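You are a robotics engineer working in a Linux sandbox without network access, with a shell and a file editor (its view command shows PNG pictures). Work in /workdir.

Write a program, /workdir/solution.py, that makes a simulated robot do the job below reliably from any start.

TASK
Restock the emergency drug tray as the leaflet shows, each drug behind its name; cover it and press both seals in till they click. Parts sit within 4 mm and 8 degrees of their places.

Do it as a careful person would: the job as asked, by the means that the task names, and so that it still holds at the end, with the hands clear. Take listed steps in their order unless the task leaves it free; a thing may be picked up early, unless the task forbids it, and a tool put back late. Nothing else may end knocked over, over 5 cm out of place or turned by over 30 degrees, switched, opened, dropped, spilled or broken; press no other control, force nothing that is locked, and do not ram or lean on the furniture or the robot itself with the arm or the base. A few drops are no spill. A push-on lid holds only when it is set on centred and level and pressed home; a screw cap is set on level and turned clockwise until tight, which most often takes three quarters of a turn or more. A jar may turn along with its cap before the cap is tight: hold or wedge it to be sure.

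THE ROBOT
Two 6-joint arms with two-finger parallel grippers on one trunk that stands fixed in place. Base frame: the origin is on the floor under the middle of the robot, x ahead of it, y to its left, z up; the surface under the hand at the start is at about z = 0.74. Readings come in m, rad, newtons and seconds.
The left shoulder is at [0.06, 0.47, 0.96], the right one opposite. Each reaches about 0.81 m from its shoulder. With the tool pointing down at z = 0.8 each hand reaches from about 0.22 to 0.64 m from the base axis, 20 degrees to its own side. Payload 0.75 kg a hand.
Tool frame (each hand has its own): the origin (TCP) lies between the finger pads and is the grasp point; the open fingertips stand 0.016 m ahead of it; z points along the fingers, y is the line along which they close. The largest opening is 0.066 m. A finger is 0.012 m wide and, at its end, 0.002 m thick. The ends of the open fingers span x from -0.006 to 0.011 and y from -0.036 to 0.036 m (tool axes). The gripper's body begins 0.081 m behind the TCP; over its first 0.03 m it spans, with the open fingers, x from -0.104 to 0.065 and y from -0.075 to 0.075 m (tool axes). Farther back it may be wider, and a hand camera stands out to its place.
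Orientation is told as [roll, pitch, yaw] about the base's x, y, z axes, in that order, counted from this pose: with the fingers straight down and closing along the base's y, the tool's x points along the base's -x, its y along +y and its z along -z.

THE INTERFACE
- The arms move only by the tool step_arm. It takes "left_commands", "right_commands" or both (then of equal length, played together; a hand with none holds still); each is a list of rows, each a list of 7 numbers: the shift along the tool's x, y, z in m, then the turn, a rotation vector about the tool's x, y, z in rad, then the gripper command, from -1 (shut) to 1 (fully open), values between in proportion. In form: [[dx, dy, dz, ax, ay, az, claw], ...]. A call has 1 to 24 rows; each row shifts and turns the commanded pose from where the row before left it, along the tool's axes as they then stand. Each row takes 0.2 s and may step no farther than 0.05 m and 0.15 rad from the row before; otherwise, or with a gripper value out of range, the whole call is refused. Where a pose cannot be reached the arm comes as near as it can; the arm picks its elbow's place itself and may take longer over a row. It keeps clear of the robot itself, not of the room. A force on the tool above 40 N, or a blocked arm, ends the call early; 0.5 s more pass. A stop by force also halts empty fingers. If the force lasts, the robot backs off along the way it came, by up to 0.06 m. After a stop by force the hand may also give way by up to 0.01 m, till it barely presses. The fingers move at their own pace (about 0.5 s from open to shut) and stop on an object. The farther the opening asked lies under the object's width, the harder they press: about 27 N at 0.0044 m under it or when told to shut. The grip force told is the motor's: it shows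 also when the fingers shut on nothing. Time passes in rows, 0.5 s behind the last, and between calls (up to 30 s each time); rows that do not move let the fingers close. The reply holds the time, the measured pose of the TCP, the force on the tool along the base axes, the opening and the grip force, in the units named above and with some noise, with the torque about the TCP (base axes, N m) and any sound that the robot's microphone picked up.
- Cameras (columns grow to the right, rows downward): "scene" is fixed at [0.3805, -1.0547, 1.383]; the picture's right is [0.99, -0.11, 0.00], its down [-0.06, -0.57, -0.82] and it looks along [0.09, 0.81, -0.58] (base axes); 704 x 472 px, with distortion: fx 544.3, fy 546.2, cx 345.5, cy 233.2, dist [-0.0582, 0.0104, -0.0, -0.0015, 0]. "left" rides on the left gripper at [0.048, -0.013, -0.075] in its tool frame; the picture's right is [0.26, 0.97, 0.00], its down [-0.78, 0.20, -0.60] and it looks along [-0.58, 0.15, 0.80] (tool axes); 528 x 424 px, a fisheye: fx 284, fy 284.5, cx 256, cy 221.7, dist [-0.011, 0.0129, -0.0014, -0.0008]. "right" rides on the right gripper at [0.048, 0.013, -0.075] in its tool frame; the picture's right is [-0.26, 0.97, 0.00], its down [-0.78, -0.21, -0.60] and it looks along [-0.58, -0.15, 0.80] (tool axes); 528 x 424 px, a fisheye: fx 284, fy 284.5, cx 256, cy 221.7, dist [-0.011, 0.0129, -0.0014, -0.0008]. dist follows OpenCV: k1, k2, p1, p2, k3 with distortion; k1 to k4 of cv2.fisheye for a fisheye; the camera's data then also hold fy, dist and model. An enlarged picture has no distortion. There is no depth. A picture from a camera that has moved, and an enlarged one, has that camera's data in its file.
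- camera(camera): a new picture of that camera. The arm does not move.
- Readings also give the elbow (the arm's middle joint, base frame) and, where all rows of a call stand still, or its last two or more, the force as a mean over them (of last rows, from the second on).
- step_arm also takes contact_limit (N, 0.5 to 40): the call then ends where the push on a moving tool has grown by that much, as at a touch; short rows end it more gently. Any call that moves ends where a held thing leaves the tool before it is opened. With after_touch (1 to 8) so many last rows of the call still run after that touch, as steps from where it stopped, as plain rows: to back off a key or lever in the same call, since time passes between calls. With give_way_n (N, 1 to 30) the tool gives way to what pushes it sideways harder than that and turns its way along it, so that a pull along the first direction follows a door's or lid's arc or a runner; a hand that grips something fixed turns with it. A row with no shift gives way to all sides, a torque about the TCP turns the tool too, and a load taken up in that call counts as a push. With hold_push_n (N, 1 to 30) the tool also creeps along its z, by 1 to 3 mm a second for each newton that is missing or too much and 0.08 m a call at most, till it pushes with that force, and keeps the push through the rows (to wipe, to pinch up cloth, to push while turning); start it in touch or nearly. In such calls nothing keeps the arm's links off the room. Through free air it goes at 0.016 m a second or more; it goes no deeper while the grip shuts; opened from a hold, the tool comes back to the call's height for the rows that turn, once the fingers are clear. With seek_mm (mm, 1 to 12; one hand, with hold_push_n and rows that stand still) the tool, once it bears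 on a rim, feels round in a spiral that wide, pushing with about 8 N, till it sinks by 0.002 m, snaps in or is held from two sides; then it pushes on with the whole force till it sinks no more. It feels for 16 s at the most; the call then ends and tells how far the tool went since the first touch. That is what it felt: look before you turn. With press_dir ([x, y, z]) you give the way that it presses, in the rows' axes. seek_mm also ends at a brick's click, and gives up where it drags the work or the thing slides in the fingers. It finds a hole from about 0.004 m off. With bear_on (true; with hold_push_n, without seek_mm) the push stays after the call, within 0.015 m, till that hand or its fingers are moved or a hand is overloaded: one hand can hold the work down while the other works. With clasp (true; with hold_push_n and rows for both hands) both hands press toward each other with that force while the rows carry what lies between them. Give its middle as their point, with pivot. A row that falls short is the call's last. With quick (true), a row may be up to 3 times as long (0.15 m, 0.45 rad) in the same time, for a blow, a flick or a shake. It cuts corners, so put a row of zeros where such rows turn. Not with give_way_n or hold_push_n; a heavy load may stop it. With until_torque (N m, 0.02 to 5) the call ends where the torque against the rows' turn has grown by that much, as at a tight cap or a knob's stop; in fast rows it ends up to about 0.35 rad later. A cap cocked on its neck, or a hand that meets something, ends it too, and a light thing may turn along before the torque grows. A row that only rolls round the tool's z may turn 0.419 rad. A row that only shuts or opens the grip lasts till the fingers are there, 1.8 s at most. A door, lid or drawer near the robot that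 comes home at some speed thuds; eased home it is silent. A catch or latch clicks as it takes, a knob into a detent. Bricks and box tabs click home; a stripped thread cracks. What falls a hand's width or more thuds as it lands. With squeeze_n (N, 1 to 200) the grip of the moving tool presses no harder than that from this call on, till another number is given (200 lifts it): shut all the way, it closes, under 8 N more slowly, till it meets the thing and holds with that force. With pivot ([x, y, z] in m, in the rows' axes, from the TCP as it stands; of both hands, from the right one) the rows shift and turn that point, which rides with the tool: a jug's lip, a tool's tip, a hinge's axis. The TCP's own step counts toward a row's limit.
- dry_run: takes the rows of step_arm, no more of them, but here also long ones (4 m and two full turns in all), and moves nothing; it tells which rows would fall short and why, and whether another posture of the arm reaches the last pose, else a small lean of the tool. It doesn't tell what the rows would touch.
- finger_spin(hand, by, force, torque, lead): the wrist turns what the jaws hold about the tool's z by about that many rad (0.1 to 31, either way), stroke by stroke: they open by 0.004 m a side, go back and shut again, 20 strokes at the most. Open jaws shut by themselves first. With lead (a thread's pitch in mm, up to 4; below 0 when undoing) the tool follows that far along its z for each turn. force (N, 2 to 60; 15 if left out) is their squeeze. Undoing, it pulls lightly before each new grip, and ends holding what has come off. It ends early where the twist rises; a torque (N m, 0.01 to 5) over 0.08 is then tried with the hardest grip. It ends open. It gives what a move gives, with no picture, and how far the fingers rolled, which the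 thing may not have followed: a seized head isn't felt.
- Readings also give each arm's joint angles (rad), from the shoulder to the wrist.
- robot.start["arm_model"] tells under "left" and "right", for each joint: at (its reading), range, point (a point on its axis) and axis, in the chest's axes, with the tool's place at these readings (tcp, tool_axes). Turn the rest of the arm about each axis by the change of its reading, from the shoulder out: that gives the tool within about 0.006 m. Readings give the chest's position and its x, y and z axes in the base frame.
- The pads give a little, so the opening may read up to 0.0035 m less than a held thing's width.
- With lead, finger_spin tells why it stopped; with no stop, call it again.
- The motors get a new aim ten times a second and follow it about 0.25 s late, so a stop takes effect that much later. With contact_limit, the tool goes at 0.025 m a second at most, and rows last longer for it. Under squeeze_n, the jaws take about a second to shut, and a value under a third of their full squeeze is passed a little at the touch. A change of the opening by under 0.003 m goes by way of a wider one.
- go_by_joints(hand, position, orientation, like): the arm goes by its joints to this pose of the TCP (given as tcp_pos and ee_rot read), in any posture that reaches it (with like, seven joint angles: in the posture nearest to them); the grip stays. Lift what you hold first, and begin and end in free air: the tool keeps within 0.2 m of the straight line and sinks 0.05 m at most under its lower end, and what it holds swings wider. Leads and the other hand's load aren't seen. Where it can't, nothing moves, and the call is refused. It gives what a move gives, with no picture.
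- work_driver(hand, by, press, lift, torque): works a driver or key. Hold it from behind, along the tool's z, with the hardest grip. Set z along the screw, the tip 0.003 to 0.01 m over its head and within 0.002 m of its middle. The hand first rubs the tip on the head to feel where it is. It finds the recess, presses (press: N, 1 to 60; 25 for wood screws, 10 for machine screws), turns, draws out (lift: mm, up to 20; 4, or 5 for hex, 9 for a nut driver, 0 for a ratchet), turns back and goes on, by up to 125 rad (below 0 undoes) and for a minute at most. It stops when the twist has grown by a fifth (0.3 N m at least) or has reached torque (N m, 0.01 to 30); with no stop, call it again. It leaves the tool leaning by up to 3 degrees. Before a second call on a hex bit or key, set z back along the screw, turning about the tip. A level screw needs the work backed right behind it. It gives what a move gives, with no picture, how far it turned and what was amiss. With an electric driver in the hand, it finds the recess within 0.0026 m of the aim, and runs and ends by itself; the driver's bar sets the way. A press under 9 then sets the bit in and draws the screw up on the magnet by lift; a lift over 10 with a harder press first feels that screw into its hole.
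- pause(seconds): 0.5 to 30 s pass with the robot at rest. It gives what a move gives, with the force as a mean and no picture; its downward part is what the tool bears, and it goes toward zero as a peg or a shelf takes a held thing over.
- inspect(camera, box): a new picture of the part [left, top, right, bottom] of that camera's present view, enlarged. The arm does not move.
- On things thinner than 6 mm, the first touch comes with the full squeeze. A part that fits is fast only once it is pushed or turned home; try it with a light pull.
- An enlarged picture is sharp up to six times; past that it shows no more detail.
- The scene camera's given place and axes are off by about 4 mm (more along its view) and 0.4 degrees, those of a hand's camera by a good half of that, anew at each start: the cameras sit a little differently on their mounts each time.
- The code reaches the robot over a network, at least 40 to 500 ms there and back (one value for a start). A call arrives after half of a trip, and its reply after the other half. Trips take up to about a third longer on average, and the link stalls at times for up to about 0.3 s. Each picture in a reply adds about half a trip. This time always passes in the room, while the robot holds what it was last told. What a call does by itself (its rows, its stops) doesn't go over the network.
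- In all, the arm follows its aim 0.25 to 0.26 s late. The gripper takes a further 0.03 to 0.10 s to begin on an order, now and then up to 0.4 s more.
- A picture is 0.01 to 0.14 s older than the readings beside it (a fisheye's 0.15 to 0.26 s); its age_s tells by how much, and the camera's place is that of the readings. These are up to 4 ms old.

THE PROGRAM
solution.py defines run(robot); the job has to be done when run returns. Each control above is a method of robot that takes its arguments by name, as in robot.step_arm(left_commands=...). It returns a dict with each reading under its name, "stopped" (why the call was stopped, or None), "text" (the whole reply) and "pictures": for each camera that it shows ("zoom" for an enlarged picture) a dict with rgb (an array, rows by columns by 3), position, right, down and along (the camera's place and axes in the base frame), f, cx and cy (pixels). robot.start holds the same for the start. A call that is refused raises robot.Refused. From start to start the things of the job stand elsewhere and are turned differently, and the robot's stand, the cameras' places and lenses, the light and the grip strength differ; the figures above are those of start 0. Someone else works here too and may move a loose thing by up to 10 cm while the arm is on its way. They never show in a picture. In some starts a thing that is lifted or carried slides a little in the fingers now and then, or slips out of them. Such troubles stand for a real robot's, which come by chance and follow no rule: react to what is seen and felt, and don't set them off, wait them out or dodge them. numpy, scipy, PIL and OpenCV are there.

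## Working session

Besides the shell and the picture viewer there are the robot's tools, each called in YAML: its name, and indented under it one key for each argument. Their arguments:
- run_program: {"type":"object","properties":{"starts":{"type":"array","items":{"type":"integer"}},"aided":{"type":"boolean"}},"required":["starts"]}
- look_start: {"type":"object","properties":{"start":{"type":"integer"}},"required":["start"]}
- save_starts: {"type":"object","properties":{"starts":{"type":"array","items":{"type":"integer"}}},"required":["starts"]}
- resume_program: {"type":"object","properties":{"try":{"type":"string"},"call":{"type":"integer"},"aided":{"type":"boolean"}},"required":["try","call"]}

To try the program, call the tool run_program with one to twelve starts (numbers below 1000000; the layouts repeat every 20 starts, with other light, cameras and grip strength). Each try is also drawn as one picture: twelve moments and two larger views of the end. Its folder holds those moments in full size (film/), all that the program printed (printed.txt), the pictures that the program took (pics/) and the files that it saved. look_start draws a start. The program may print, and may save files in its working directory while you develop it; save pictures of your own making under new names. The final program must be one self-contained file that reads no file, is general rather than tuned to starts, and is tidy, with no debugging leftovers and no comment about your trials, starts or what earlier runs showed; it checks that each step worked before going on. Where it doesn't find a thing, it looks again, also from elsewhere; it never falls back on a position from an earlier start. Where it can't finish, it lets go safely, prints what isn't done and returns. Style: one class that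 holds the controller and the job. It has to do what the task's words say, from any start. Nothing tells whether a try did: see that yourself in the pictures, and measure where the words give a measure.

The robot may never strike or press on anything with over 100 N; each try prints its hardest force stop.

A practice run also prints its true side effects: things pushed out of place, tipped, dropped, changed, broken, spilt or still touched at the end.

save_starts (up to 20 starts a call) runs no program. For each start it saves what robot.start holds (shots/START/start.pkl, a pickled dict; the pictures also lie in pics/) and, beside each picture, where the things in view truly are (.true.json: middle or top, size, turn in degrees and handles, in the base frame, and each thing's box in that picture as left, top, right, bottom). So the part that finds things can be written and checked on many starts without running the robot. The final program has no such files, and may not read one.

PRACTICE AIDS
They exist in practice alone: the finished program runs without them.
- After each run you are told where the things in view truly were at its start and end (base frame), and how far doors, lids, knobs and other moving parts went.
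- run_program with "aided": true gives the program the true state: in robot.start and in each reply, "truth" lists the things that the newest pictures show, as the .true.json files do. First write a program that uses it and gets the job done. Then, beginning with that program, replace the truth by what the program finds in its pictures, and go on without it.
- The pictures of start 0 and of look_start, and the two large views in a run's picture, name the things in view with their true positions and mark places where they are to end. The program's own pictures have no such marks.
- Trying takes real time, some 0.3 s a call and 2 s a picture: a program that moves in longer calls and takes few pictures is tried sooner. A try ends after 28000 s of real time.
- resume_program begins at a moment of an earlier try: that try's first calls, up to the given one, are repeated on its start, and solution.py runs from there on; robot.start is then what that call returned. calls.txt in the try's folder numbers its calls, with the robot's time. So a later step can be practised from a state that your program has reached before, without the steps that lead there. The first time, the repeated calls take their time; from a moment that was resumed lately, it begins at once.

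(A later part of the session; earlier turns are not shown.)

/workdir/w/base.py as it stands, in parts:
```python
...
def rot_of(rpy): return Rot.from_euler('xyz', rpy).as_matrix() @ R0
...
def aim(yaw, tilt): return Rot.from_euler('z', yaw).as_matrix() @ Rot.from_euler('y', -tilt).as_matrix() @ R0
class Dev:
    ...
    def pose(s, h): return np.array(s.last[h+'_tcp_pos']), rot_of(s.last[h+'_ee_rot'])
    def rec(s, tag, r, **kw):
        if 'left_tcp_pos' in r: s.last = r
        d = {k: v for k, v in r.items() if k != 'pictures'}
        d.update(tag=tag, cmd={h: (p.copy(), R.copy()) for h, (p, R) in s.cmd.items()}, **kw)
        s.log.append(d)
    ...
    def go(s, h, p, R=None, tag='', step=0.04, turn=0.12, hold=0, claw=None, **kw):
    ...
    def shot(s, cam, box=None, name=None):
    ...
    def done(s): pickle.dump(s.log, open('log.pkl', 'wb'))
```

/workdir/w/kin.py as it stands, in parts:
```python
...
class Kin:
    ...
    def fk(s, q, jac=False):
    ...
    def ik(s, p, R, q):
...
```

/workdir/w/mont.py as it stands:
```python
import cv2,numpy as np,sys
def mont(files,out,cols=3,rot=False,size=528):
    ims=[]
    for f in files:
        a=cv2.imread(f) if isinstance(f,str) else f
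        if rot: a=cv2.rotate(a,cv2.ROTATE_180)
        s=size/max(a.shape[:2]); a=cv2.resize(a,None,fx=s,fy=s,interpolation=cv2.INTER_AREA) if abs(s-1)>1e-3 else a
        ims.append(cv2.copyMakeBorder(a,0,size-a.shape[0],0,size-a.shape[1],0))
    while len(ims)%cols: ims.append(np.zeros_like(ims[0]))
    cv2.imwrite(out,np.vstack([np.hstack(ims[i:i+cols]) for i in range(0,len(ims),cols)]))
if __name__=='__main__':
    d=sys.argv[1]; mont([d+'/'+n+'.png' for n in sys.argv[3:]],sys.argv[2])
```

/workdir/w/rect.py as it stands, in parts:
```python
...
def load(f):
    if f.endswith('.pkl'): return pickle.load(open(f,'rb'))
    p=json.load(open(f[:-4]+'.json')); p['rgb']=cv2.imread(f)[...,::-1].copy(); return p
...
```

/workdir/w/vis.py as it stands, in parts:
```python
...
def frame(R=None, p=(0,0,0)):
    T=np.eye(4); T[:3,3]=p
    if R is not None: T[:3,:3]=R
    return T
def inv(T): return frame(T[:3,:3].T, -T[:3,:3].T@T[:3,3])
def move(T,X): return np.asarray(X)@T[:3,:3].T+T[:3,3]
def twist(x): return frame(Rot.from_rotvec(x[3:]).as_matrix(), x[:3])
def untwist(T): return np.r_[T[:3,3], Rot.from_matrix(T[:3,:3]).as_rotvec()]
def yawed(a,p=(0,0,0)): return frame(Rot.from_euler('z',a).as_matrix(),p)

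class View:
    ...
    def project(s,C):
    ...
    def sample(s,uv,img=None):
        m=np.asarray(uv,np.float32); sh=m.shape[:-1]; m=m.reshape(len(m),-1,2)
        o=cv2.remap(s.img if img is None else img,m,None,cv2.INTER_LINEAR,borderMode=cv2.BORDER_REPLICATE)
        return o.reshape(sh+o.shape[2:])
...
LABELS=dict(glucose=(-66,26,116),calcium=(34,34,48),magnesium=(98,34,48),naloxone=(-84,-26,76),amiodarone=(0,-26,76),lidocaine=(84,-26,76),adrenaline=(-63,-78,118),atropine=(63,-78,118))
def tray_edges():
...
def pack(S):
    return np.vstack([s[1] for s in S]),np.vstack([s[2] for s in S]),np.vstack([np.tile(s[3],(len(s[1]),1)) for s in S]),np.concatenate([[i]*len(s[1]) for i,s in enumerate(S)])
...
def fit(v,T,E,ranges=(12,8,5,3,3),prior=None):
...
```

View /workdir/w/a.png

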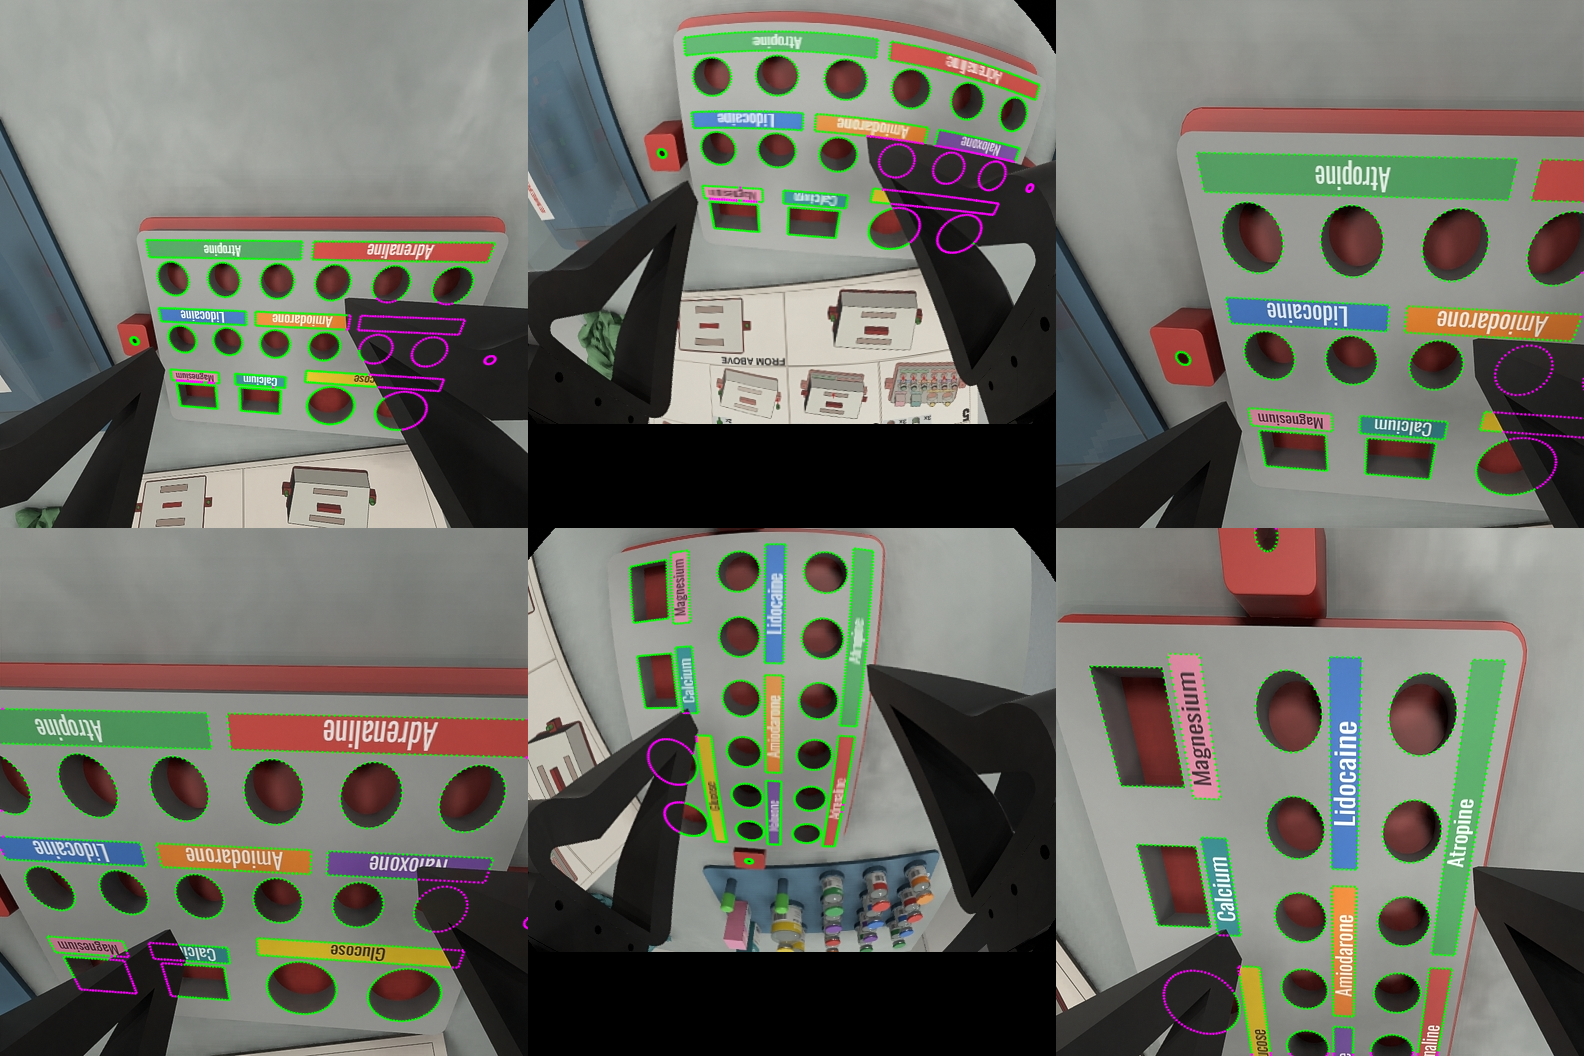

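```bash
cd /workdir; cat w/base.py w/kin.py > solution.py; cat >> solution.py <<'EOF'
def run(robot):
    d = Dev(robot); h='right'
    K = Kin(robot.start['arm_model'][h]); rng=np.random.default_rng(1)
    import builtins; pr=builtins.print; builtins.print=lambda *a,**k:None
    def snap(tag):
        p=d.shot(h); d.log[-1].setdefault('shots',[]).append(f'p{d.n:03d}')
    try:
        d.go('left',[0.30,0.25,1.02],aim(-0.6,0.0))
        d.go(h,[0.46,-0.30,0.90],aim(0.3,0))
        for i in range(5): snap('settle')
        d.rec('pause',robot.pause(seconds=2)); snap('')
        for k in range(12):
            p=np.array([rng.uniform(0.43,0.56),rng.uniform(-0.36,-0.15),rng.uniform(0.86,0.92)])
            az=np.arctan2(p[1]+0.47,p[0]-0.06)
            d.go(h,p,aim(az+rng.uniform(-0.6,0.4),rng.uniform(0.05,0.35)),hold=5); snap('')
        p=np.array([0.48,-0.25,0.86]); R=aim(0.3,0.1)
        d.go(h,p,R,hold=5); snap('')
        for dp in ([0,0.01,0],[0,-0.02,0],[0,0.01,0],[0.01,0,0],[-0.02,0,0],[0.01,0,0],[0,0,0.015],[0,0,-0.015],[0,0,-0.015]):
            p=p+dp; d.go(h,p,R,hold=5); snap('')
    finally: d.done(); builtins.print=pr
EOF
```

```text
(no output)
```

run_program:
  starts: [0,1,2]

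```text
start 0: the program ran to its end; ended at 58 s after 53 calls; force stops 0; side effects: none; picture: runs/005_start0/film.png
truly, at the start (base frame, m): emergency drug tray middle [0.503, -0.254, 0.757], turned -98.0 degrees; adrenaline vial middle [0.383, -0.026, 0.772], turned -115.0 degrees; adrenaline vial middle [0.328, 0.028, 0.772], turned -78.0 degrees; adrenaline vial middle [0.438, 0.082, 0.772], turned -91.0 degrees; atropine vial middle [0.383, 0.136, 0.772], turned -104.0 degrees; atropine vial middle [0.438, -0.026, 0.772], turned -67.0 degrees; atropine vial middle [0.328, 0.136, 0.772], turned -80.0 degrees; naloxone vial middle [0.383, 0.082, 0.772], turned -93.0 degrees; naloxone vial middle [0.438, 0.028, 0.772], turned -106.0 degrees; amiodarone vial middle [0.328, -0.026, 0.772], turned -69.0 degrees; amiodarone vial middle [0.438, 0.136, 0.772], turned -82.0 degrees; lidocaine vial middle [0.328, 0.082, 0.772], turned -95.0 degrees; lidocaine vial middle [0.383, 0.028, 0.772], turned -108.0 degrees; glucose vial middle [0.503, 0.127, 0.782], turned -98.0 degrees; calcium carton middle [0.573, 0.125, 0.779], turned -85.0 degrees; glucose vial middle [0.503, 0.052, 0.782], turned -78.0 degrees
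truly, at the end (base frame, m): emergency drug tray middle [0.503, -0.254, 0.757], turned -98.0 degrees; adrenaline vial middle [0.383, -0.026, 0.772], turned -115.0 degrees; adrenaline vial middle [0.328, 0.028, 0.772], turned -78.0 degrees; adrenaline vial middle [0.438, 0.082, 0.772], turned -91.0 degrees; atropine vial middle [0.383, 0.136, 0.772], turned -104.0 degrees; atropine vial middle [0.438, -0.026, 0.772], turned -67.0 degrees; atropine vial middle [0.328, 0.136, 0.772], turned -80.0 degrees; naloxone vial middle [0.383, 0.082, 0.772], turned -93.0 degrees; naloxone vial middle [0.438, 0.028, 0.772], turned -106.0 degrees; amiodarone vial middle [0.328, -0.026, 0.772], turned -69.0 degrees; amiodarone vial middle [0.438, 0.136, 0.772], turned -82.0 degrees; lidocaine vial middle [0.328, 0.082, 0.772], turned -95.0 degrees; lidocaine vial middle [0.383, 0.028, 0.772], turned -108.0 degrees; glucose vial middle [0.503, 0.127, 0.782], turned -98.0 degrees; calcium carton middle [0.573, 0.125, 0.779], turned -85.0 degrees; glucose vial middle [0.503, 0.052, 0.782], turned -78.0 degrees

start 1: the program ran to its end; ended at 60 s after 53 calls; force stops 0; side effects: none; picture: runs/005_start1/film.png
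truly, at the start (base frame, m): emergency drug tray middle [0.475, -0.274, 0.757], turned -87.0 degrees; adrenaline vial middle [0.383, -0.026, 0.772], turned -115.0 degrees; adrenaline vial middle [0.328, 0.028, 0.772], turned -78.0 degrees; adrenaline vial middle [0.438, 0.082, 0.772], turned -91.0 degrees; atropine vial middle [0.383, 0.136, 0.772], turned -104.0 degrees; atropine vial middle [0.438, -0.026, 0.772], turned -67.0 degrees; atropine vial middle [0.328, 0.136, 0.772], turned -80.0 degrees; naloxone vial middle [0.383, 0.082, 0.772], turned -93.0 degrees; naloxone vial middle [0.438, 0.028, 0.772], turned -106.0 degrees; amiodarone vial middle [0.328, -0.026, 0.772], turned -69.0 degrees; amiodarone vial middle [0.438, 0.136, 0.772], turned -82.0 degrees; lidocaine vial middle [0.328, 0.082, 0.772], turned -95.0 degrees; lidocaine vial middle [0.383, 0.028, 0.772], turned -108.0 degrees; glucose vial middle [0.503, 0.127, 0.782], turned -98.0 degrees; calcium carton middle [0.573, 0.125, 0.779], turned -85.0 degrees; glucose vial middle [0.503, 0.052, 0.782], turned -78.0 degrees
truly, at the end (base frame, m): emergency drug tray middle [0.475, -0.274, 0.757], turned -87.0 degrees; adrenaline vial middle [0.383, -0.026, 0.772], turned -115.0 degrees; adrenaline vial middle [0.328, 0.028, 0.772], turned -78.0 degrees; adrenaline vial middle [0.438, 0.082, 0.772], turned -91.0 degrees; atropine vial middle [0.383, 0.136, 0.772], turned -104.0 degrees; atropine vial middle [0.438, -0.026, 0.772], turned -67.0 degrees; atropine vial middle [0.328, 0.136, 0.772], turned -80.0 degrees; naloxone vial middle [0.383, 0.082, 0.772], turned -93.0 degrees; naloxone vial middle [0.438, 0.028, 0.772], turned -106.0 degrees; amiodarone vial middle [0.328, -0.026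, 0.772], turned -69.0 degrees; amiodarone vial middle [0.438, 0.136, 0.772], turned -82.0 degrees; lidocaine vial middle [0.328, 0.082, 0.772], turned -95.0 degrees; lidocaine vial middle [0.383, 0.028, 0.772], turned -108.0 degrees; glucose vial middle [0.503, 0.127, 0.782], turned -98.0 degrees; calcium carton middle [0.573, 0.125, 0.779], turned -85.0 degrees; glucose vial middle [0.503, 0.052, 0.782], turned -78.0 degrees

start 2: the program ran to its end; ended at 75 s after 53 calls; force stops 0; side effects: none; picture: runs/005_start2/film.png
truly, at the start (base frame, m): emergency drug tray middle [0.499, -0.261, 0.757], turned -90.0 degrees; adrenaline vial middle [0.383, -0.026, 0.772], turned -115.0 degrees; adrenaline vial middle [0.328, 0.028, 0.772], turned -78.0 degrees; adrenaline vial middle [0.438, 0.082, 0.772], turned -91.0 degrees; atropine vial middle [0.383, 0.136, 0.772], turned -104.0 degrees; atropine vial middle [0.438, -0.026, 0.772], turned -67.0 degrees; atropine vial middle [0.328, 0.136, 0.772], turned -80.0 degrees; naloxone vial middle [0.383, 0.082, 0.772], turned -93.0 degrees; naloxone vial middle [0.438, 0.028, 0.772], turned -106.0 degrees; amiodarone vial middle [0.328, -0.026, 0.772], turned -69.0 degrees; amiodarone vial middle [0.438, 0.136, 0.772], turned -82.0 degrees; lidocaine vial middle [0.328, 0.082, 0.772], turned -95.0 degrees; lidocaine vial middle [0.383, 0.028, 0.772], turned -108.0 degrees; glucose vial middle [0.503, 0.127, 0.782], turned -98.0 degrees; calcium carton middle [0.573, 0.125, 0.779], turned -85.0 degrees; glucose vial middle [0.503, 0.052, 0.782], turned -78.0 degrees
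truly, at the end (base frame, m): emergency drug tray middle [0.499, -0.261, 0.757], turned -90.0 degrees; adrenaline vial middle [0.383, -0.026, 0.772], turned -115.0 degrees; adrenaline vial middle [0.328, 0.028, 0.772], turned -78.0 degrees; adrenaline vial middle [0.438, 0.082, 0.772], turned -91.0 degrees; atropine vial middle [0.383, 0.136, 0.772], turned -104.0 degrees; atropine vial middle [0.438, -0.026, 0.772], turned -67.0 degrees; atropine vial middle [0.328, 0.136, 0.772], turned -80.0 degrees; naloxone vial middle [0.383, 0.082, 0.772], turned -93.0 degrees; naloxone vial middle [0.438, 0.028, 0.772], turned -106.0 degrees; amiodarone vial middle [0.328, -0.026, 0.772], turned -69.0 degrees; amiodarone vial middle [0.438, 0.136, 0.772], turned -82.0 degrees; lidocaine vial middle [0.328, 0.082, 0.772], turned -95.0 degrees; lidocaine vial middle [0.383, 0.028, 0.772], turned -108.0 degrees; glucose vial middle [0.503, 0.127, 0.782], turned -98.0 degrees; calcium carton middle [0.573, 0.125, 0.779], turned -85.0 degrees; glucose vial middle [0.503, 0.052, 0.782], turned -78.0 degrees
```

```bash
cd /workdir; ls runs; cat > w/an4.py <<'EOF'
import sys,json,pickle,glob; sys.path.insert(0,'w')
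from vis import *; from rect import load; from base import rot_of; from kin import *
np.set_printoptions(linewidth=200,suppress=True,formatter={'float':lambda x:'%6.2f'%x})
S=tray_edges(); E=pack(S)
def truth(st):
    t=json.load(open(f'shots/{st%20}/pics/000_scene.true.json'))['things'][0]; return yawed(np.radians(t['yaw']),[*t['centre'][:2],0.774])
def brute(v,W,Re):
    best=None
    for k,dx,dy in [(1,0,0)]+[(k,dx,dy) for k in (1,0) for dx in (-0.02,0,0.02) for dy in (-0.02,0,0.02)]:
        P=v.pose.copy()
        if k: P[:3,:3]=Re@P[:3,:3]
        T,i=fit(v,inv(P)@frame(p=[dx,dy,0])@W,E,(20,15,12,8,5,3,3)); k=(abs(i['r'])<1).sum()
        if best is None or k>best[0]: best=(k,T,i)
        if k>0.62*i['vis'].sum() and k>300: break
    return best
if __name__=='__main__':
  for run in sys.argv[1:]:
    st=int(run.split('start')[1]); W=truth(st); Re=np.eye(3); out=[]
    for f in sorted(glob.glob(run+'/p0*.pkl')):
        p=load(f); v=View(p); k,T,i=brute(v,W,Re); true=W@inv(T); rd=p['reading']
        Re=true[:3,:3]@v.pose[:3,:3].T
        tool=frame(rot_of(rd['right_ee_rot']),rd['right_tcp_pos'])
        out.append(dict(true=true,read=v.pose,tool=tool,q=np.array(rd['right_joint angles'])[J],k=k,vis=i['vis'].sum(),age=p['age_s'],t=rd['t']))
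    pickle.dump(out,open(run+'/fits.pkl','wb'))
    M=inv(out[5]['tool'])@out[5]['read']; print(run,M[:3].round(4).tolist())
    for o in out[:12]+out[18:]:
        tt=o['true']@inv(M); rr=o['read']@inv(M)
        print(o['k'],o['vis'],'read',rr[:3,3]*1000,'dtcp',(tt-rr)[:3,3]*1000,'drot',np.degrees(Rot.from_matrix(tt[:3,:3]@rr[:3,:3].T).as_rotvec()))
EOF
python3 w/an4.py runs/005_start0 runs/006_start1 runs/007_start2
```

```text
002_start0
003_start0
004_start0
005_start0
005_start1
005_start2
runs/005_start0 [[-0.2554, -0.775, -0.5781, 0.0484], [0.9668, -0.2047, -0.1528, 0.0125], [0.0001, -0.5979, 0.8016, -0.0751]]
1177 1566 read [461.20 -298.29 902.47] dtcp [  3.12   3.07   2.10] drot [ -6.86  -2.70   7.45]
1172 1566 read [461.19 -298.27 902.26] dtcp [  4.39   2.00  -0.25] drot [ -6.87  -2.64   7.53]
1173 1566 read [461.19 -298.27 902.16] dtcp [  4.55   2.21  -0.73] drot [ -6.85  -2.60   7.58]
1172 1566 read [461.18 -298.27 902.16] dtcp [  4.49   2.24  -0.84] drot [ -6.87  -2.62   7.59]
1172 1566 read [461.18 -298.28 902.16] dtcp [  4.50   2.25  -0.84] drot [ -6.87  -2.61   7.59]
1171 1566 read [461.20 -298.40 901.70] dtcp [  4.36   2.17  -0.79] drot [ -6.84  -2.60   7.59]
777 783 read [494.69 -162.98 870.83] dtcp [  0.69   5.36  -3.62] drot [ -6.63  -4.11   7.11]
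1247 1282 read [483.10 -184.25 875.66] dtcp [  3.64   4.55  -2.27] drot [ -6.61  -3.95   7.07]
938 1066 read [527.57 -247.19 870.91] dtcp [  1.45   5.73  -2.20] drot [ -7.00  -3.09   7.35]
1043 1206 read [489.07 -330.65 878.95] dtcp [  4.94   3.93   0.62] drot [ -7.08  -2.15   8.14]
955 1161 read [525.23 -298.06 889.01] dtcp [ -2.31   8.22  -4.25] drot [ -7.12  -2.44   8.03]
812 817 read [523.84 -248.23 877.88] dtcp [  4.23  10.20   2.50] drot [ -7.48  -3.44   7.75]
1236 1430 read [477.63 -247.94 860.32] dtcp [  3.71   5.03  -1.09] drot [ -6.66  -3.21   8.15]
1231 1409 read [480.20 -241.20 860.07] dtcp [  3.95   4.92  -1.40] drot [ -6.66  -3.30   8.08]
1186 1430 read [479.94 -258.96 852.84] dtcp [  3.73   5.03  -1.17] drot [ -6.64  -3.05   8.27]
1217 1427 read [479.52 -252.34 856.26] dtcp [  3.85   5.01  -1.46] drot [ -6.65  -3.12   8.19]
1190 1365 read [487.64 -248.06 860.11] dtcp [  3.61   4.94  -1.15] drot [ -6.74  -3.19   8.00]
1253 1483 read [470.47 -251.15 853.09] dtcp [  3.79   4.86  -1.45] drot [ -6.56  -3.14   8.32]
1235 1433 read [476.98 -247.72 861.14] dtcp [  3.70   4.91  -1.13] drot [ -6.66  -3.23   8.14]
1251 1462 read [474.38 -249.69 864.73] dtcp [  3.94   4.37  -1.24] drot [ -6.68  -3.19   8.07]
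1237 1416 read [479.48 -247.11 864.10] dtcp [  3.66   5.19  -1.15] drot [ -6.69  -3.24   8.06]
1215 1416 read [479.70 -246.45 849.71] dtcp [  3.54   5.29  -1.34] drot [ -6.59  -3.18   8.30]Traceback (most recent call last):
  File "/workdir/w/an4.py", line 24, in <module>
    pickle.dump(out,open(run+'/fits.pkl','wb'))
                    ~~~~^^^^^^^^^^^^^^^^^^^^^^
FileNotFoundError: [Errno 2] No such file or directory: 'runs/006_start1/fits.pkl'
```

```bash
cd /workdir; python3 w/an4.py runs/005_start1 runs/005_start2; python3 - <<'EOF'
import pickle,numpy as np,sys
sys.path.insert(0,'w')
from base import *
L=pickle.load(open('runs/005_start0/log.pkl','rb'))
for d in L[2:17]:
    p,R=d['cmd']['right']; print(d['t'],p.round(3),((np.array(d['right_tcp_pos'])-p)*1000).round(1),d['right_joint angles'],d['stopped'])
EOF
```

```text
runs/005_start1 [[-0.2572, -0.7756, -0.5765, 0.0472], [0.9664, -0.2062, -0.1537, 0.013], [0.0003, -0.5966, 0.8025, -0.0751]]
1312 1522 read [461.62 -297.15 903.88] dtcp [  1.92   2.00  -0.78] drot [ -2.43  -1.01   8.03]
1314 1522 read [461.62 -297.16 903.78] dtcp [  1.82   1.90  -1.17] drot [ -2.43  -0.97   8.13]
1313 1523 read [461.61 -297.16 903.77] dtcp [  1.80   1.93  -1.16] drot [ -2.45  -0.97   8.13]
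1313 1523 read [461.61 -297.16 903.77] dtcp [  1.82   1.91  -1.19] drot [ -2.46  -0.96   8.13]
1313 1523 read [461.60 -297.26 903.77] dtcp [  1.80   1.90  -1.26] drot [ -2.41  -0.97   8.13]
1313 1525 read [461.40 -297.40 903.30] dtcp [  1.80   1.92  -1.23] drot [ -2.42  -0.95   8.14]
420 430 read [496.74 -163.70 869.73] dtcp [  0.22   3.77  -1.58] drot [ -2.89  -2.51   7.83]
903 933 read [485.49 -183.97 877.10] dtcp [  1.27   2.95  -1.46] drot [ -2.45  -1.87   7.91]
729 753 read [528.45 -245.83 871.10] dtcp [  0.68   3.14  -0.81] drot [ -3.02  -1.75   7.93]
1068 1113 read [488.24 -328.21 879.19] dtcp [  1.85   1.40  -0.71] drot [ -2.91  -0.79   8.34]
845 900 read [523.99 -298.86 889.95] dtcp [ -1.49   3.31  -1.41] drot [ -3.86  -2.57   7.89]
612 639 read [522.61 -249.50 879.40] dtcp [  1.18   3.82   0.93] drot [ -4.26  -1.70   7.94]
1140 1241 read [477.20 -248.79 862.12] dtcp [  1.63   2.78  -1.05] drot [ -2.73  -1.41   8.28]
1119 1214 read [478.76 -242.06 861.58] dtcp [  1.58   2.79  -1.13] drot [ -2.70  -1.46   8.28]
1107 1249 read [479.14 -257.31 854.48] dtcp [  1.81   2.61  -1.18] drot [ -2.64  -1.30   8.33]
1113 1242 read [478.51 -252.04 857.13] dtcp [  1.90   2.55  -1.11] drot [ -2.62  -1.36   8.31]
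1060 1141 read [488.35 -247.38 860.97] dtcp [  1.65   2.71  -0.89] drot [ -2.76  -1.38   8.22]
1147 1296 read [472.20 -251.21 853.76] dtcp [  1.70   2.80  -1.07] drot [ -2.61  -1.31   8.35]
1126 1239 read [477.45 -248.02 860.39] dtcp [  1.81   2.42  -1.20] drot [ -2.67  -1.40   8.29]
1154 1262 read [476.27 -249.29 865.26] dtcp [  1.74   2.48  -1.21] drot [ -2.58  -1.33   8.27]
1102 1192 read [482.20 -246.23 865.61] dtcp [  1.51   2.76  -0.97] drot [ -2.75  -1.51   8.24]
1059 1172 read [482.28 -246.13 852.08] dtcp [  1.56   2.96  -1.23] drot [ -2.76  -1.47   8.32]
runs/005_start2 [[-0.2555, -0.7762, -0.5764, 0.0484], [0.9668, -0.2051, -0.1524, 0.0128], [0.0001, -0.5962, 0.8028, -0.0751]]
1277 1566 read [458.11 -295.35 903.78] dtcp [  3.13   1.11  -1.37] drot [  1.05  -0.66   3.80]
1275 1566 read [458.10 -295.36 903.67] dtcp [  3.10   1.08  -1.41] drot [  1.04  -0.67   3.81]
1276 1566 read [458.10 -295.36 903.67] dtcp [  3.06   1.03  -1.48] drot [  1.05  -0.67   3.81]
1273 1566 read [458.09 -295.37 903.56] dtcp [  3.04   1.00  -1.45] drot [  1.05  -0.68   3.82]
1270 1566 read [457.98 -295.48 903.55] dtcp [  3.13   1.09  -1.52] drot [  1.05  -0.68   3.82]
1268 1566 read [457.90 -295.40 903.20] dtcp [  3.16   0.79  -1.59] drot [  1.05  -0.68   3.80]
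667 671 read [496.75 -160.97 869.39] dtcp [  2.63   3.19  -0.47] drot [  0.87  -1.00   3.76]
1171 1198 read [484.13 -182.27 876.28] dtcp [  2.64   1.75  -1.32] drot [  1.12  -0.60   3.90]
899 964 read [529.10 -246.72 871.33] dtcp [  3.26   1.52  -0.84] drot [  0.84  -1.08   3.81]
1192 1270 read [488.64 -328.18 877.28] dtcp [  3.14  -0.79  -1.10] drot [  0.46  -0.66   3.77]
979 1050 read [523.91 -297.73 889.49] dtcp [  4.05   0.83   0.54] drot [  0.02  -1.88   3.39]
890 893 read [523.75 -247.98 876.97] dtcp [  2.70  -0.64  -0.22] drot [ -0.31  -0.65   3.65]
1353 1502 read [478.49 -247.00 861.59] dtcp [  3.19   0.70  -1.19] drot [  0.70  -0.73   3.75]
1359 1491 read [480.52 -240.23 860.37] dtcp [  3.29   0.73  -1.12] drot [  0.72  -0.70   3.76]
1292 1498 read [480.62 -257.38 853.01] dtcp [  3.06   0.61  -1.29] drot [  0.75  -0.72   3.76]
1315 1507 read [478.71 -252.69 854.80] dtcp [  3.46   0.65  -1.40] drot [  0.74  -0.71   3.74]
1287 1418 read [487.63 -248.22 861.18] dtcp [  3.26   0.70  -1.16] drot [  0.73  -0.72   3.76]
1336 1566 read [470.56 -252.32 853.66] dtcp [  3.43   0.70  -1.28] drot [  0.76  -0.71   3.72]
1348 1508 read [477.48 -248.75 859.72] dtcp [  3.46   0.87  -1.21] drot [  0.71  -0.73   3.75]
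1375 1544 read [475.08 -250.00 863.40] dtcp [  3.41   0.70  -1.29] drot [  0.82  -0.65   3.75]
1351 1486 read [481.14 -247.01 863.61] dtcp [  3.12   0.68  -1.36] drot [  0.68  -0.75   3.75]
1307 1483 read [481.75 -246.75 850.21] dtcp [  3.39   0.78  -1.21] drot [  0.69  -0.76   3.73]
3.4 [ 0.46 -0.3   0.9 ] [1.2 1.4 3. ] [0.401, 0.353, 0.0, 1.623, 0.005, 1.161, 0.106] None
6.6 [ 0.46 -0.3   0.9 ] [1.2 1.6 1.7] [0.401, 0.354, 0.0, 1.623, 0.007, 1.159, 0.105] None
9.4 [ 0.497 -0.16   0.869] [-1.7 -3.   2.3] [0.595, 0.621, 0.0, 1.29, 0.058, 1.1, -0.389] None
11.9 [ 0.485 -0.186  0.885] [-1.8  1.9 -8.5] [0.592, 0.604, 0.0, 1.3, 0.003, 1.201, 0.044] None
14.0 [ 0.528 -0.247  0.88 ] [-0.3 -0.2 -8.7] [0.431, 0.583, 0.0, 1.358, 0.038, 1.082, -0.215] None
16.9 [ 0.489 -0.332  0.884] [ 0.1  1.4 -4.8] [0.335, 0.374, 0.0, 1.682, -0.054, 0.983, 0.442] None
20.0 [ 0.528 -0.301  0.889] [-2.   2.8 -0.3] [0.293, 0.391, 0.0, 1.655, 0.206, 0.801, -0.552] None
22.9 [ 0.524 -0.246  0.877] [-0.6 -1.5  1.1] [0.508, 0.464, 0.0, 1.574, -0.216, 0.819, 0.627] None
25.4 [ 0.497 -0.336  0.897] [-0.7  2.3 -5.3] [0.281, 0.314, 0.0, 1.744, 0.068, 0.869, -0.229] None
27.9 [ 0.549 -0.352  0.892] [-2.5  4.7  0.8] [0.248, 0.538, 0.0, 1.354, 0.0, 1.187, 0.145] None
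30.6 [ 0.513 -0.181  0.896] [-2.5 -0.5 -3.1] [0.609, 0.52, 0.0, 1.414, -0.133, 0.937, 0.443] None
32.7 [ 0.496 -0.253  0.905] [-1.3  1.9 -6.7] [0.524, 0.377, 0.0, 1.628, -0.178, 0.897, 0.604] None
35.8 [ 0.519 -0.195  0.871] [-1.2 -1.4 -0.1] [0.531, 0.646, 0.0, 1.241, 0.026, 1.154, -0.209] None
38.0 [ 0.441 -0.18   0.912] [-0.8 -1.1 -6.4] [0.627, 0.377, 0.0, 1.587, 0.068, 1.011, -0.326] None
40.9 [ 0.48 -0.25  0.86] [-2.7  2.2  0.6] [0.496, 0.471, 0.0, 1.59, -0.019, 0.986, 0.197] None
```

```bash
cd /workdir; cat > w/an5.py <<'EOF'
import sys,json,pickle,glob; sys.path.insert(0,'w')
from vis import *; from rect import load; from base import rot_of; from kin import *
from scipy.optimize import least_squares
np.set_printoptions(linewidth=200,suppress=True,formatter={'float':lambda x:'%6.2f'%x})
for run in sys.argv[1:]:
    out=pickle.load(open(run+'/fits.pkl','rb'))[4:]
    K=Kin(pickle.load(open(run+'/log.pkl','rb'))[0]['arm_model']['right'])
    M=np.mean([inv(o['tool'])@o['read'] for o in out],0); M[:3,:3]=Rot.from_matrix(M[:3,:3]).as_matrix()
    for o in out:
        T=o['read']@inv(M); o['qq']=K.ik(T[:3,3],T[:3,:3],o['q']); o['J']=K.fk(o['qq'],True)[2]
    def model(x,o):
        Jm=o['J']; tau=Jm[2]
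        p,R=K.fk(o['qq']+x[:6]+x[18:24]*tau)
        c=np.array([0.48,-0.25,0.8])
        return frame(p=c)@twist(x[6:12])@frame(p=-c)@frame(R,p)@twist(x[12:18])
    for name,sig in (('q+tool',[.1]*6+[.003]*3+[1e-4,1e-4,.006]+[.02]*3+[.005]*3+[1e-5]*6),('q+tool+base',[.1]*6+[.02]*3+[.05]*3+[.02]*3+[.05]*3+[1e-5]*6),('tool+base',[1e-5]*6+[.02]*3+[.1]*3+[.02]*3+[.1]*3+[1e-5]*6),('q+tool+sag',[.1]*6+[.003]*3+[1e-4,1e-4,.006]+[.02]*3+[.005]*3+[.1]*6),('all',[.1]*6+[.02]*3+[.05]*3+[.02]*3+[.05]*3+[.1]*6)):
        def res(x,raw=False):
            r=np.array([untwist(inv(model(x,o))@o['true']@inv(M)) for o in out])
            if raw: return r
            return np.r_[(r/([2e-4]*3+[1e-3]*3)).ravel(),x/sig]
        s=least_squares(res,np.zeros(24),x_scale=sig); r=res(s.x,True)
        print(run,name,'rms mm',r[:,:3].std(0)*1e3,'deg',np.degrees(r[:,3:].std(0)))
        if name in('q+tool','all'): print('    dq',np.degrees(s.x[:6]),'base',s.x[6:9]*1e3,np.degrees(s.x[9:12]),'tool',s.x[12:15]*1e3,np.degrees(s.x[15:18]),'sag',np.degrees(s.x[18:]))
EOF
python3 w/an5.py runs/005_start0 runs/005_start1 runs/005_start2
```

```text
runs/005_start0 q+tool rms mm [  0.20   0.34   0.49] deg [  0.07   0.11   0.03]
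    dq [  2.57   0.49  -0.18  -7.83   0.50  -2.24] base [  1.39   4.12   0.15] [ -0.01  -0.01  -0.32] tool [ -2.40   1.50  -0.34] [  0.17  -0.52  -0.01] sag [  0.00  -0.00   0.00   0.00   0.00   0.00]
runs/005_start0 q+tool+base rms mm [  0.10   0.14   0.12] deg [  0.04   0.05   0.03]
runs/005_start0 tool+base rms mm [  1.71   2.19   2.79] deg [  0.67   0.88   0.48]
runs/005_start0 q+tool+sag rms mm [  0.17   0.32   0.47] deg [  0.06   0.11   0.03]
runs/005_start0 all rms mm [  0.10   0.14   0.13] deg [  0.04   0.04   0.03]
    dq [  2.20   0.93  -0.16  -7.26   0.57  -2.05] base [  2.79   5.30   2.67] [ -0.37  -0.87  -0.02] tool [ -2.40   1.63  -0.95] [ -0.08  -0.39  -0.51] sag [  0.00   0.19  -0.05   0.84   1.60  -0.00]
runs/005_start1 q+tool rms mm [  0.25   0.24   0.23] deg [  0.08   0.19   0.03]
    dq [  0.74  -0.01  -0.27  -2.72  -0.14  -6.62] base [ -3.10   1.70  -4.07] [ -0.00  -0.00  -0.32] tool [ -2.43   0.56  -1.00] [  0.06   0.14  -0.02] sag [ -0.00   0.00   0.00   0.00   0.00   0.00]
runs/005_start1 q+tool+base rms mm [  0.27   0.17   0.12] deg [  0.07   0.18   0.04]
runs/005_start1 tool+base rms mm [  0.77   0.73   0.90] deg [  0.24   0.33   0.18]
runs/005_start1 q+tool+sag rms mm [  0.25   0.25   0.24] deg [  0.08   0.17   0.03]
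runs/005_start1 all rms mm [  0.26   0.18   0.16] deg [  0.07   0.16   0.03]
    dq [  0.63   1.56  -0.90  -2.44  -0.17  -5.45] base [ -2.13   1.80   1.01] [ -0.02  -0.73  -0.28] tool [ -2.41   0.64  -2.27] [ -0.07   0.19  -1.36] sag [ -0.00   1.46  -1.59   2.77   4.27  -0.00]
runs/005_start2 q+tool rms mm [  0.12   0.09   0.12] deg [  0.04   0.07   0.02]
    dq [ -0.19   0.04  -0.39   0.90  -0.55  -4.41] base [ -3.37  -1.48  -2.47] [  0.00  -0.00  -0.03] tool [ -2.91  -1.86   0.83] [  0.04  -0.14  -0.01] sag [ -0.00   0.00   0.00   0.00   0.00   0.00]
runs/005_start2 q+tool+base rms mm [  0.12   0.09   0.11] deg [  0.04   0.07   0.02]
runs/005_start2 tool+base rms mm [  0.31   0.47   0.47] deg [  0.15   0.14   0.05]
runs/005_start2 q+tool+sag rms mm [  0.12   0.11   0.12] deg [  0.03   0.05   0.02]
runs/005_start2 all rms mm [  0.12   0.10   0.11] deg [  0.03   0.05   0.02]
    dq [ -0.18   0.56  -0.58   0.90  -0.52  -3.55] base [ -3.07  -1.47  -1.42] [  0.10  -0.18  -0.06] tool [ -3.11  -1.80  -0.39] [  0.04  -0.16  -0.89] sag [ -0.00   0.42  -0.41   0.99   2.69   0.01]
```

```bash
cd /workdir
cat > w/an6.py <<'EOF'
import sys,json,pickle,glob; sys.path.insert(0,'w')
from vis import *; from an4 import truth,brute,E,S
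np.set_printoptions(linewidth=220,suppress=True,formatter={'float':lambda x:'%4.0f'%x})
ims=[]
for st in range(20):
    s=pickle.load(open(f'shots/{st}/start.pkl','rb')); v=View(s['pictures']['right']); W=truth(st)
    k,T,i=brute(v,W,np.eye(3)); true=W@inv(T); ims.append(v.rgb[...,::-1])
    foam=np.median(v.sample(v.project(move(T,[[u/1e3,w/1e3,0] for u in range(-84,85,42) for w in (-56,-4,15,-40)]))[None])[0],0)
    hs=[]
    for kk,(u,w,l) in LABELS.items():
        P=np.array([[(u+a*(l/2-3))/1e3,(w+b)/1e3,0] for a in (-1,-.93,.93,1) for b in (-3,0,3)]); c=v.sample(v.project(move(T,P))[None])[0]
        c=c[c.max(1)>70]
        if len(c)<3: hs.append([np.nan]*2); continue
        c=np.median(c,0)/foam; h=cv2.cvtColor(c.astype(np.float32)[None,None],cv2.COLOR_RGB2HSV)[0,0]; hs.append([h[0],h[1]*100])
    hs=np.array(hs)
    print('%2d %4d'%(st,k),np.degrees(Rot.from_matrix(true[:3,:3]@v.pose[:3,:3].T).as_rotvec()),'foam',foam,'hue',hs[:,0],'sat',hs[:,1])
from mont import mont
mont(ims,'w/a.png',5,size=320)
EOF
python3 w/an6.py
```

```text
 0 1382 [  -6   -5    5] foam [ 183  184  180] hue [  56  186  331  269   31  215    3  135] sat [  53   48   25   46   56   58   63   46]
 1 1396 [  -2   -1    8] foam [ 203  207  215] hue [  57  186  334  269   32  215    2  135] sat [  50   53   26   47   55   56   59   44]
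 2 1344 [   1   -0    4] foam [ 181  189  189] hue [  55  186  330  269   32  215    3  136] sat [  51   50   23   46   52   58   60   46]
 3 1369 [  -4   -4   -1] foam [ 240  239  222] hue [  60  186  312  269   38  214    3  133] sat [  32   46   15   46   38   53   55   40]
 4 1260 [  -3    1    0] foam [ 222  221  211] hue [  58  186  326  268   31  215    3  134] sat [  46   37   19   44   44   52   55   39]
 5 1300 [   1    2   -6] foam [ 228  227  217] hue [  61  186  315  269   37  214    3  134] sat [  47   48   17   47   52   57   57   43]
 6 1383 [  -1   -1    4] foam [ 208  205  194] hue [  58  186  324  269   32  216    3  133] sat [  49   49   20   47   48   57   58   43]
 7 1158 [   5    0    0] foam [ 246  244  232] hue [  61  186  288  270   44  211    4  133] sat [  37   42   11   45   36   45   52   41]
 8 1358 [  -3   -0   -2] foam [ 188  195  203] hue [  51  185  336  270   28  215    2  136] sat [  58   46   28   46   61   56   60   44]
 9 1299 [  -2    1    3] foam [ 182  188  186] hue [  53  186  331  270   29  216    3  135] sat [  59   52   25   47   63   59   63   45]
10 1168 [   5    2    1] foam [ 185  184  177] hue [  55  186  nan  269   30  nan    3  134] sat [  55   48  nan   47   55  nan   59   44]
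11 1299 [  -5   -2    5] foam [ 192  205  214] hue [  54  186  333  269   30  214    2  136] sat [  56   55   26   48   61   61   62   47]
12 1312 [  -2   -1    1] foam [ 214  217  218] hue [  58  186  329  270   33  215    3  135] sat [  45   48   22   45   51   55   57   43]
13 1401 [  -3   -0   -3] foam [ 178  183  179] hue [  50  186  333  268   29  217    3  134] sat [  68   52   28   48   61   58   60   44]
14  906 [   2    2   -1] foam [ 215  205  187] hue [  64  186  324  268   33  nan    3  nan] sat [  37   36   19   43   43  nan   55  nan]
15 1271 [   2    0    3] foam [ 208  204  191] hue [  59  186  nan  270   31  217    3  134] sat [  44   48  nan   47   50   57   58   43]
16 1363 [  -1   -2    0] foam [ 193  194  195] hue [  54  186  333  270   30  216    2  135] sat [  55   45   24   46   57   57   61   44]
17 1143 [  -0   -0    1] foam [ 198  194  175] hue [  53  186  333  268   27  217    3  133] sat [  49   35   25   41   52   52   56   43]
18 1329 [  -1   -3   -3] foam [ 170  193  201] hue [  50  186  339  269   28  216    2  136] sat [  61   46   30   47   63   59   61   45]
19 1350 [  -5   -3    0] foam [ 243  232  208] hue [  61  186  296  270   40  216    4  134] sat [  30   52   14   47   46   59   57   45]
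```

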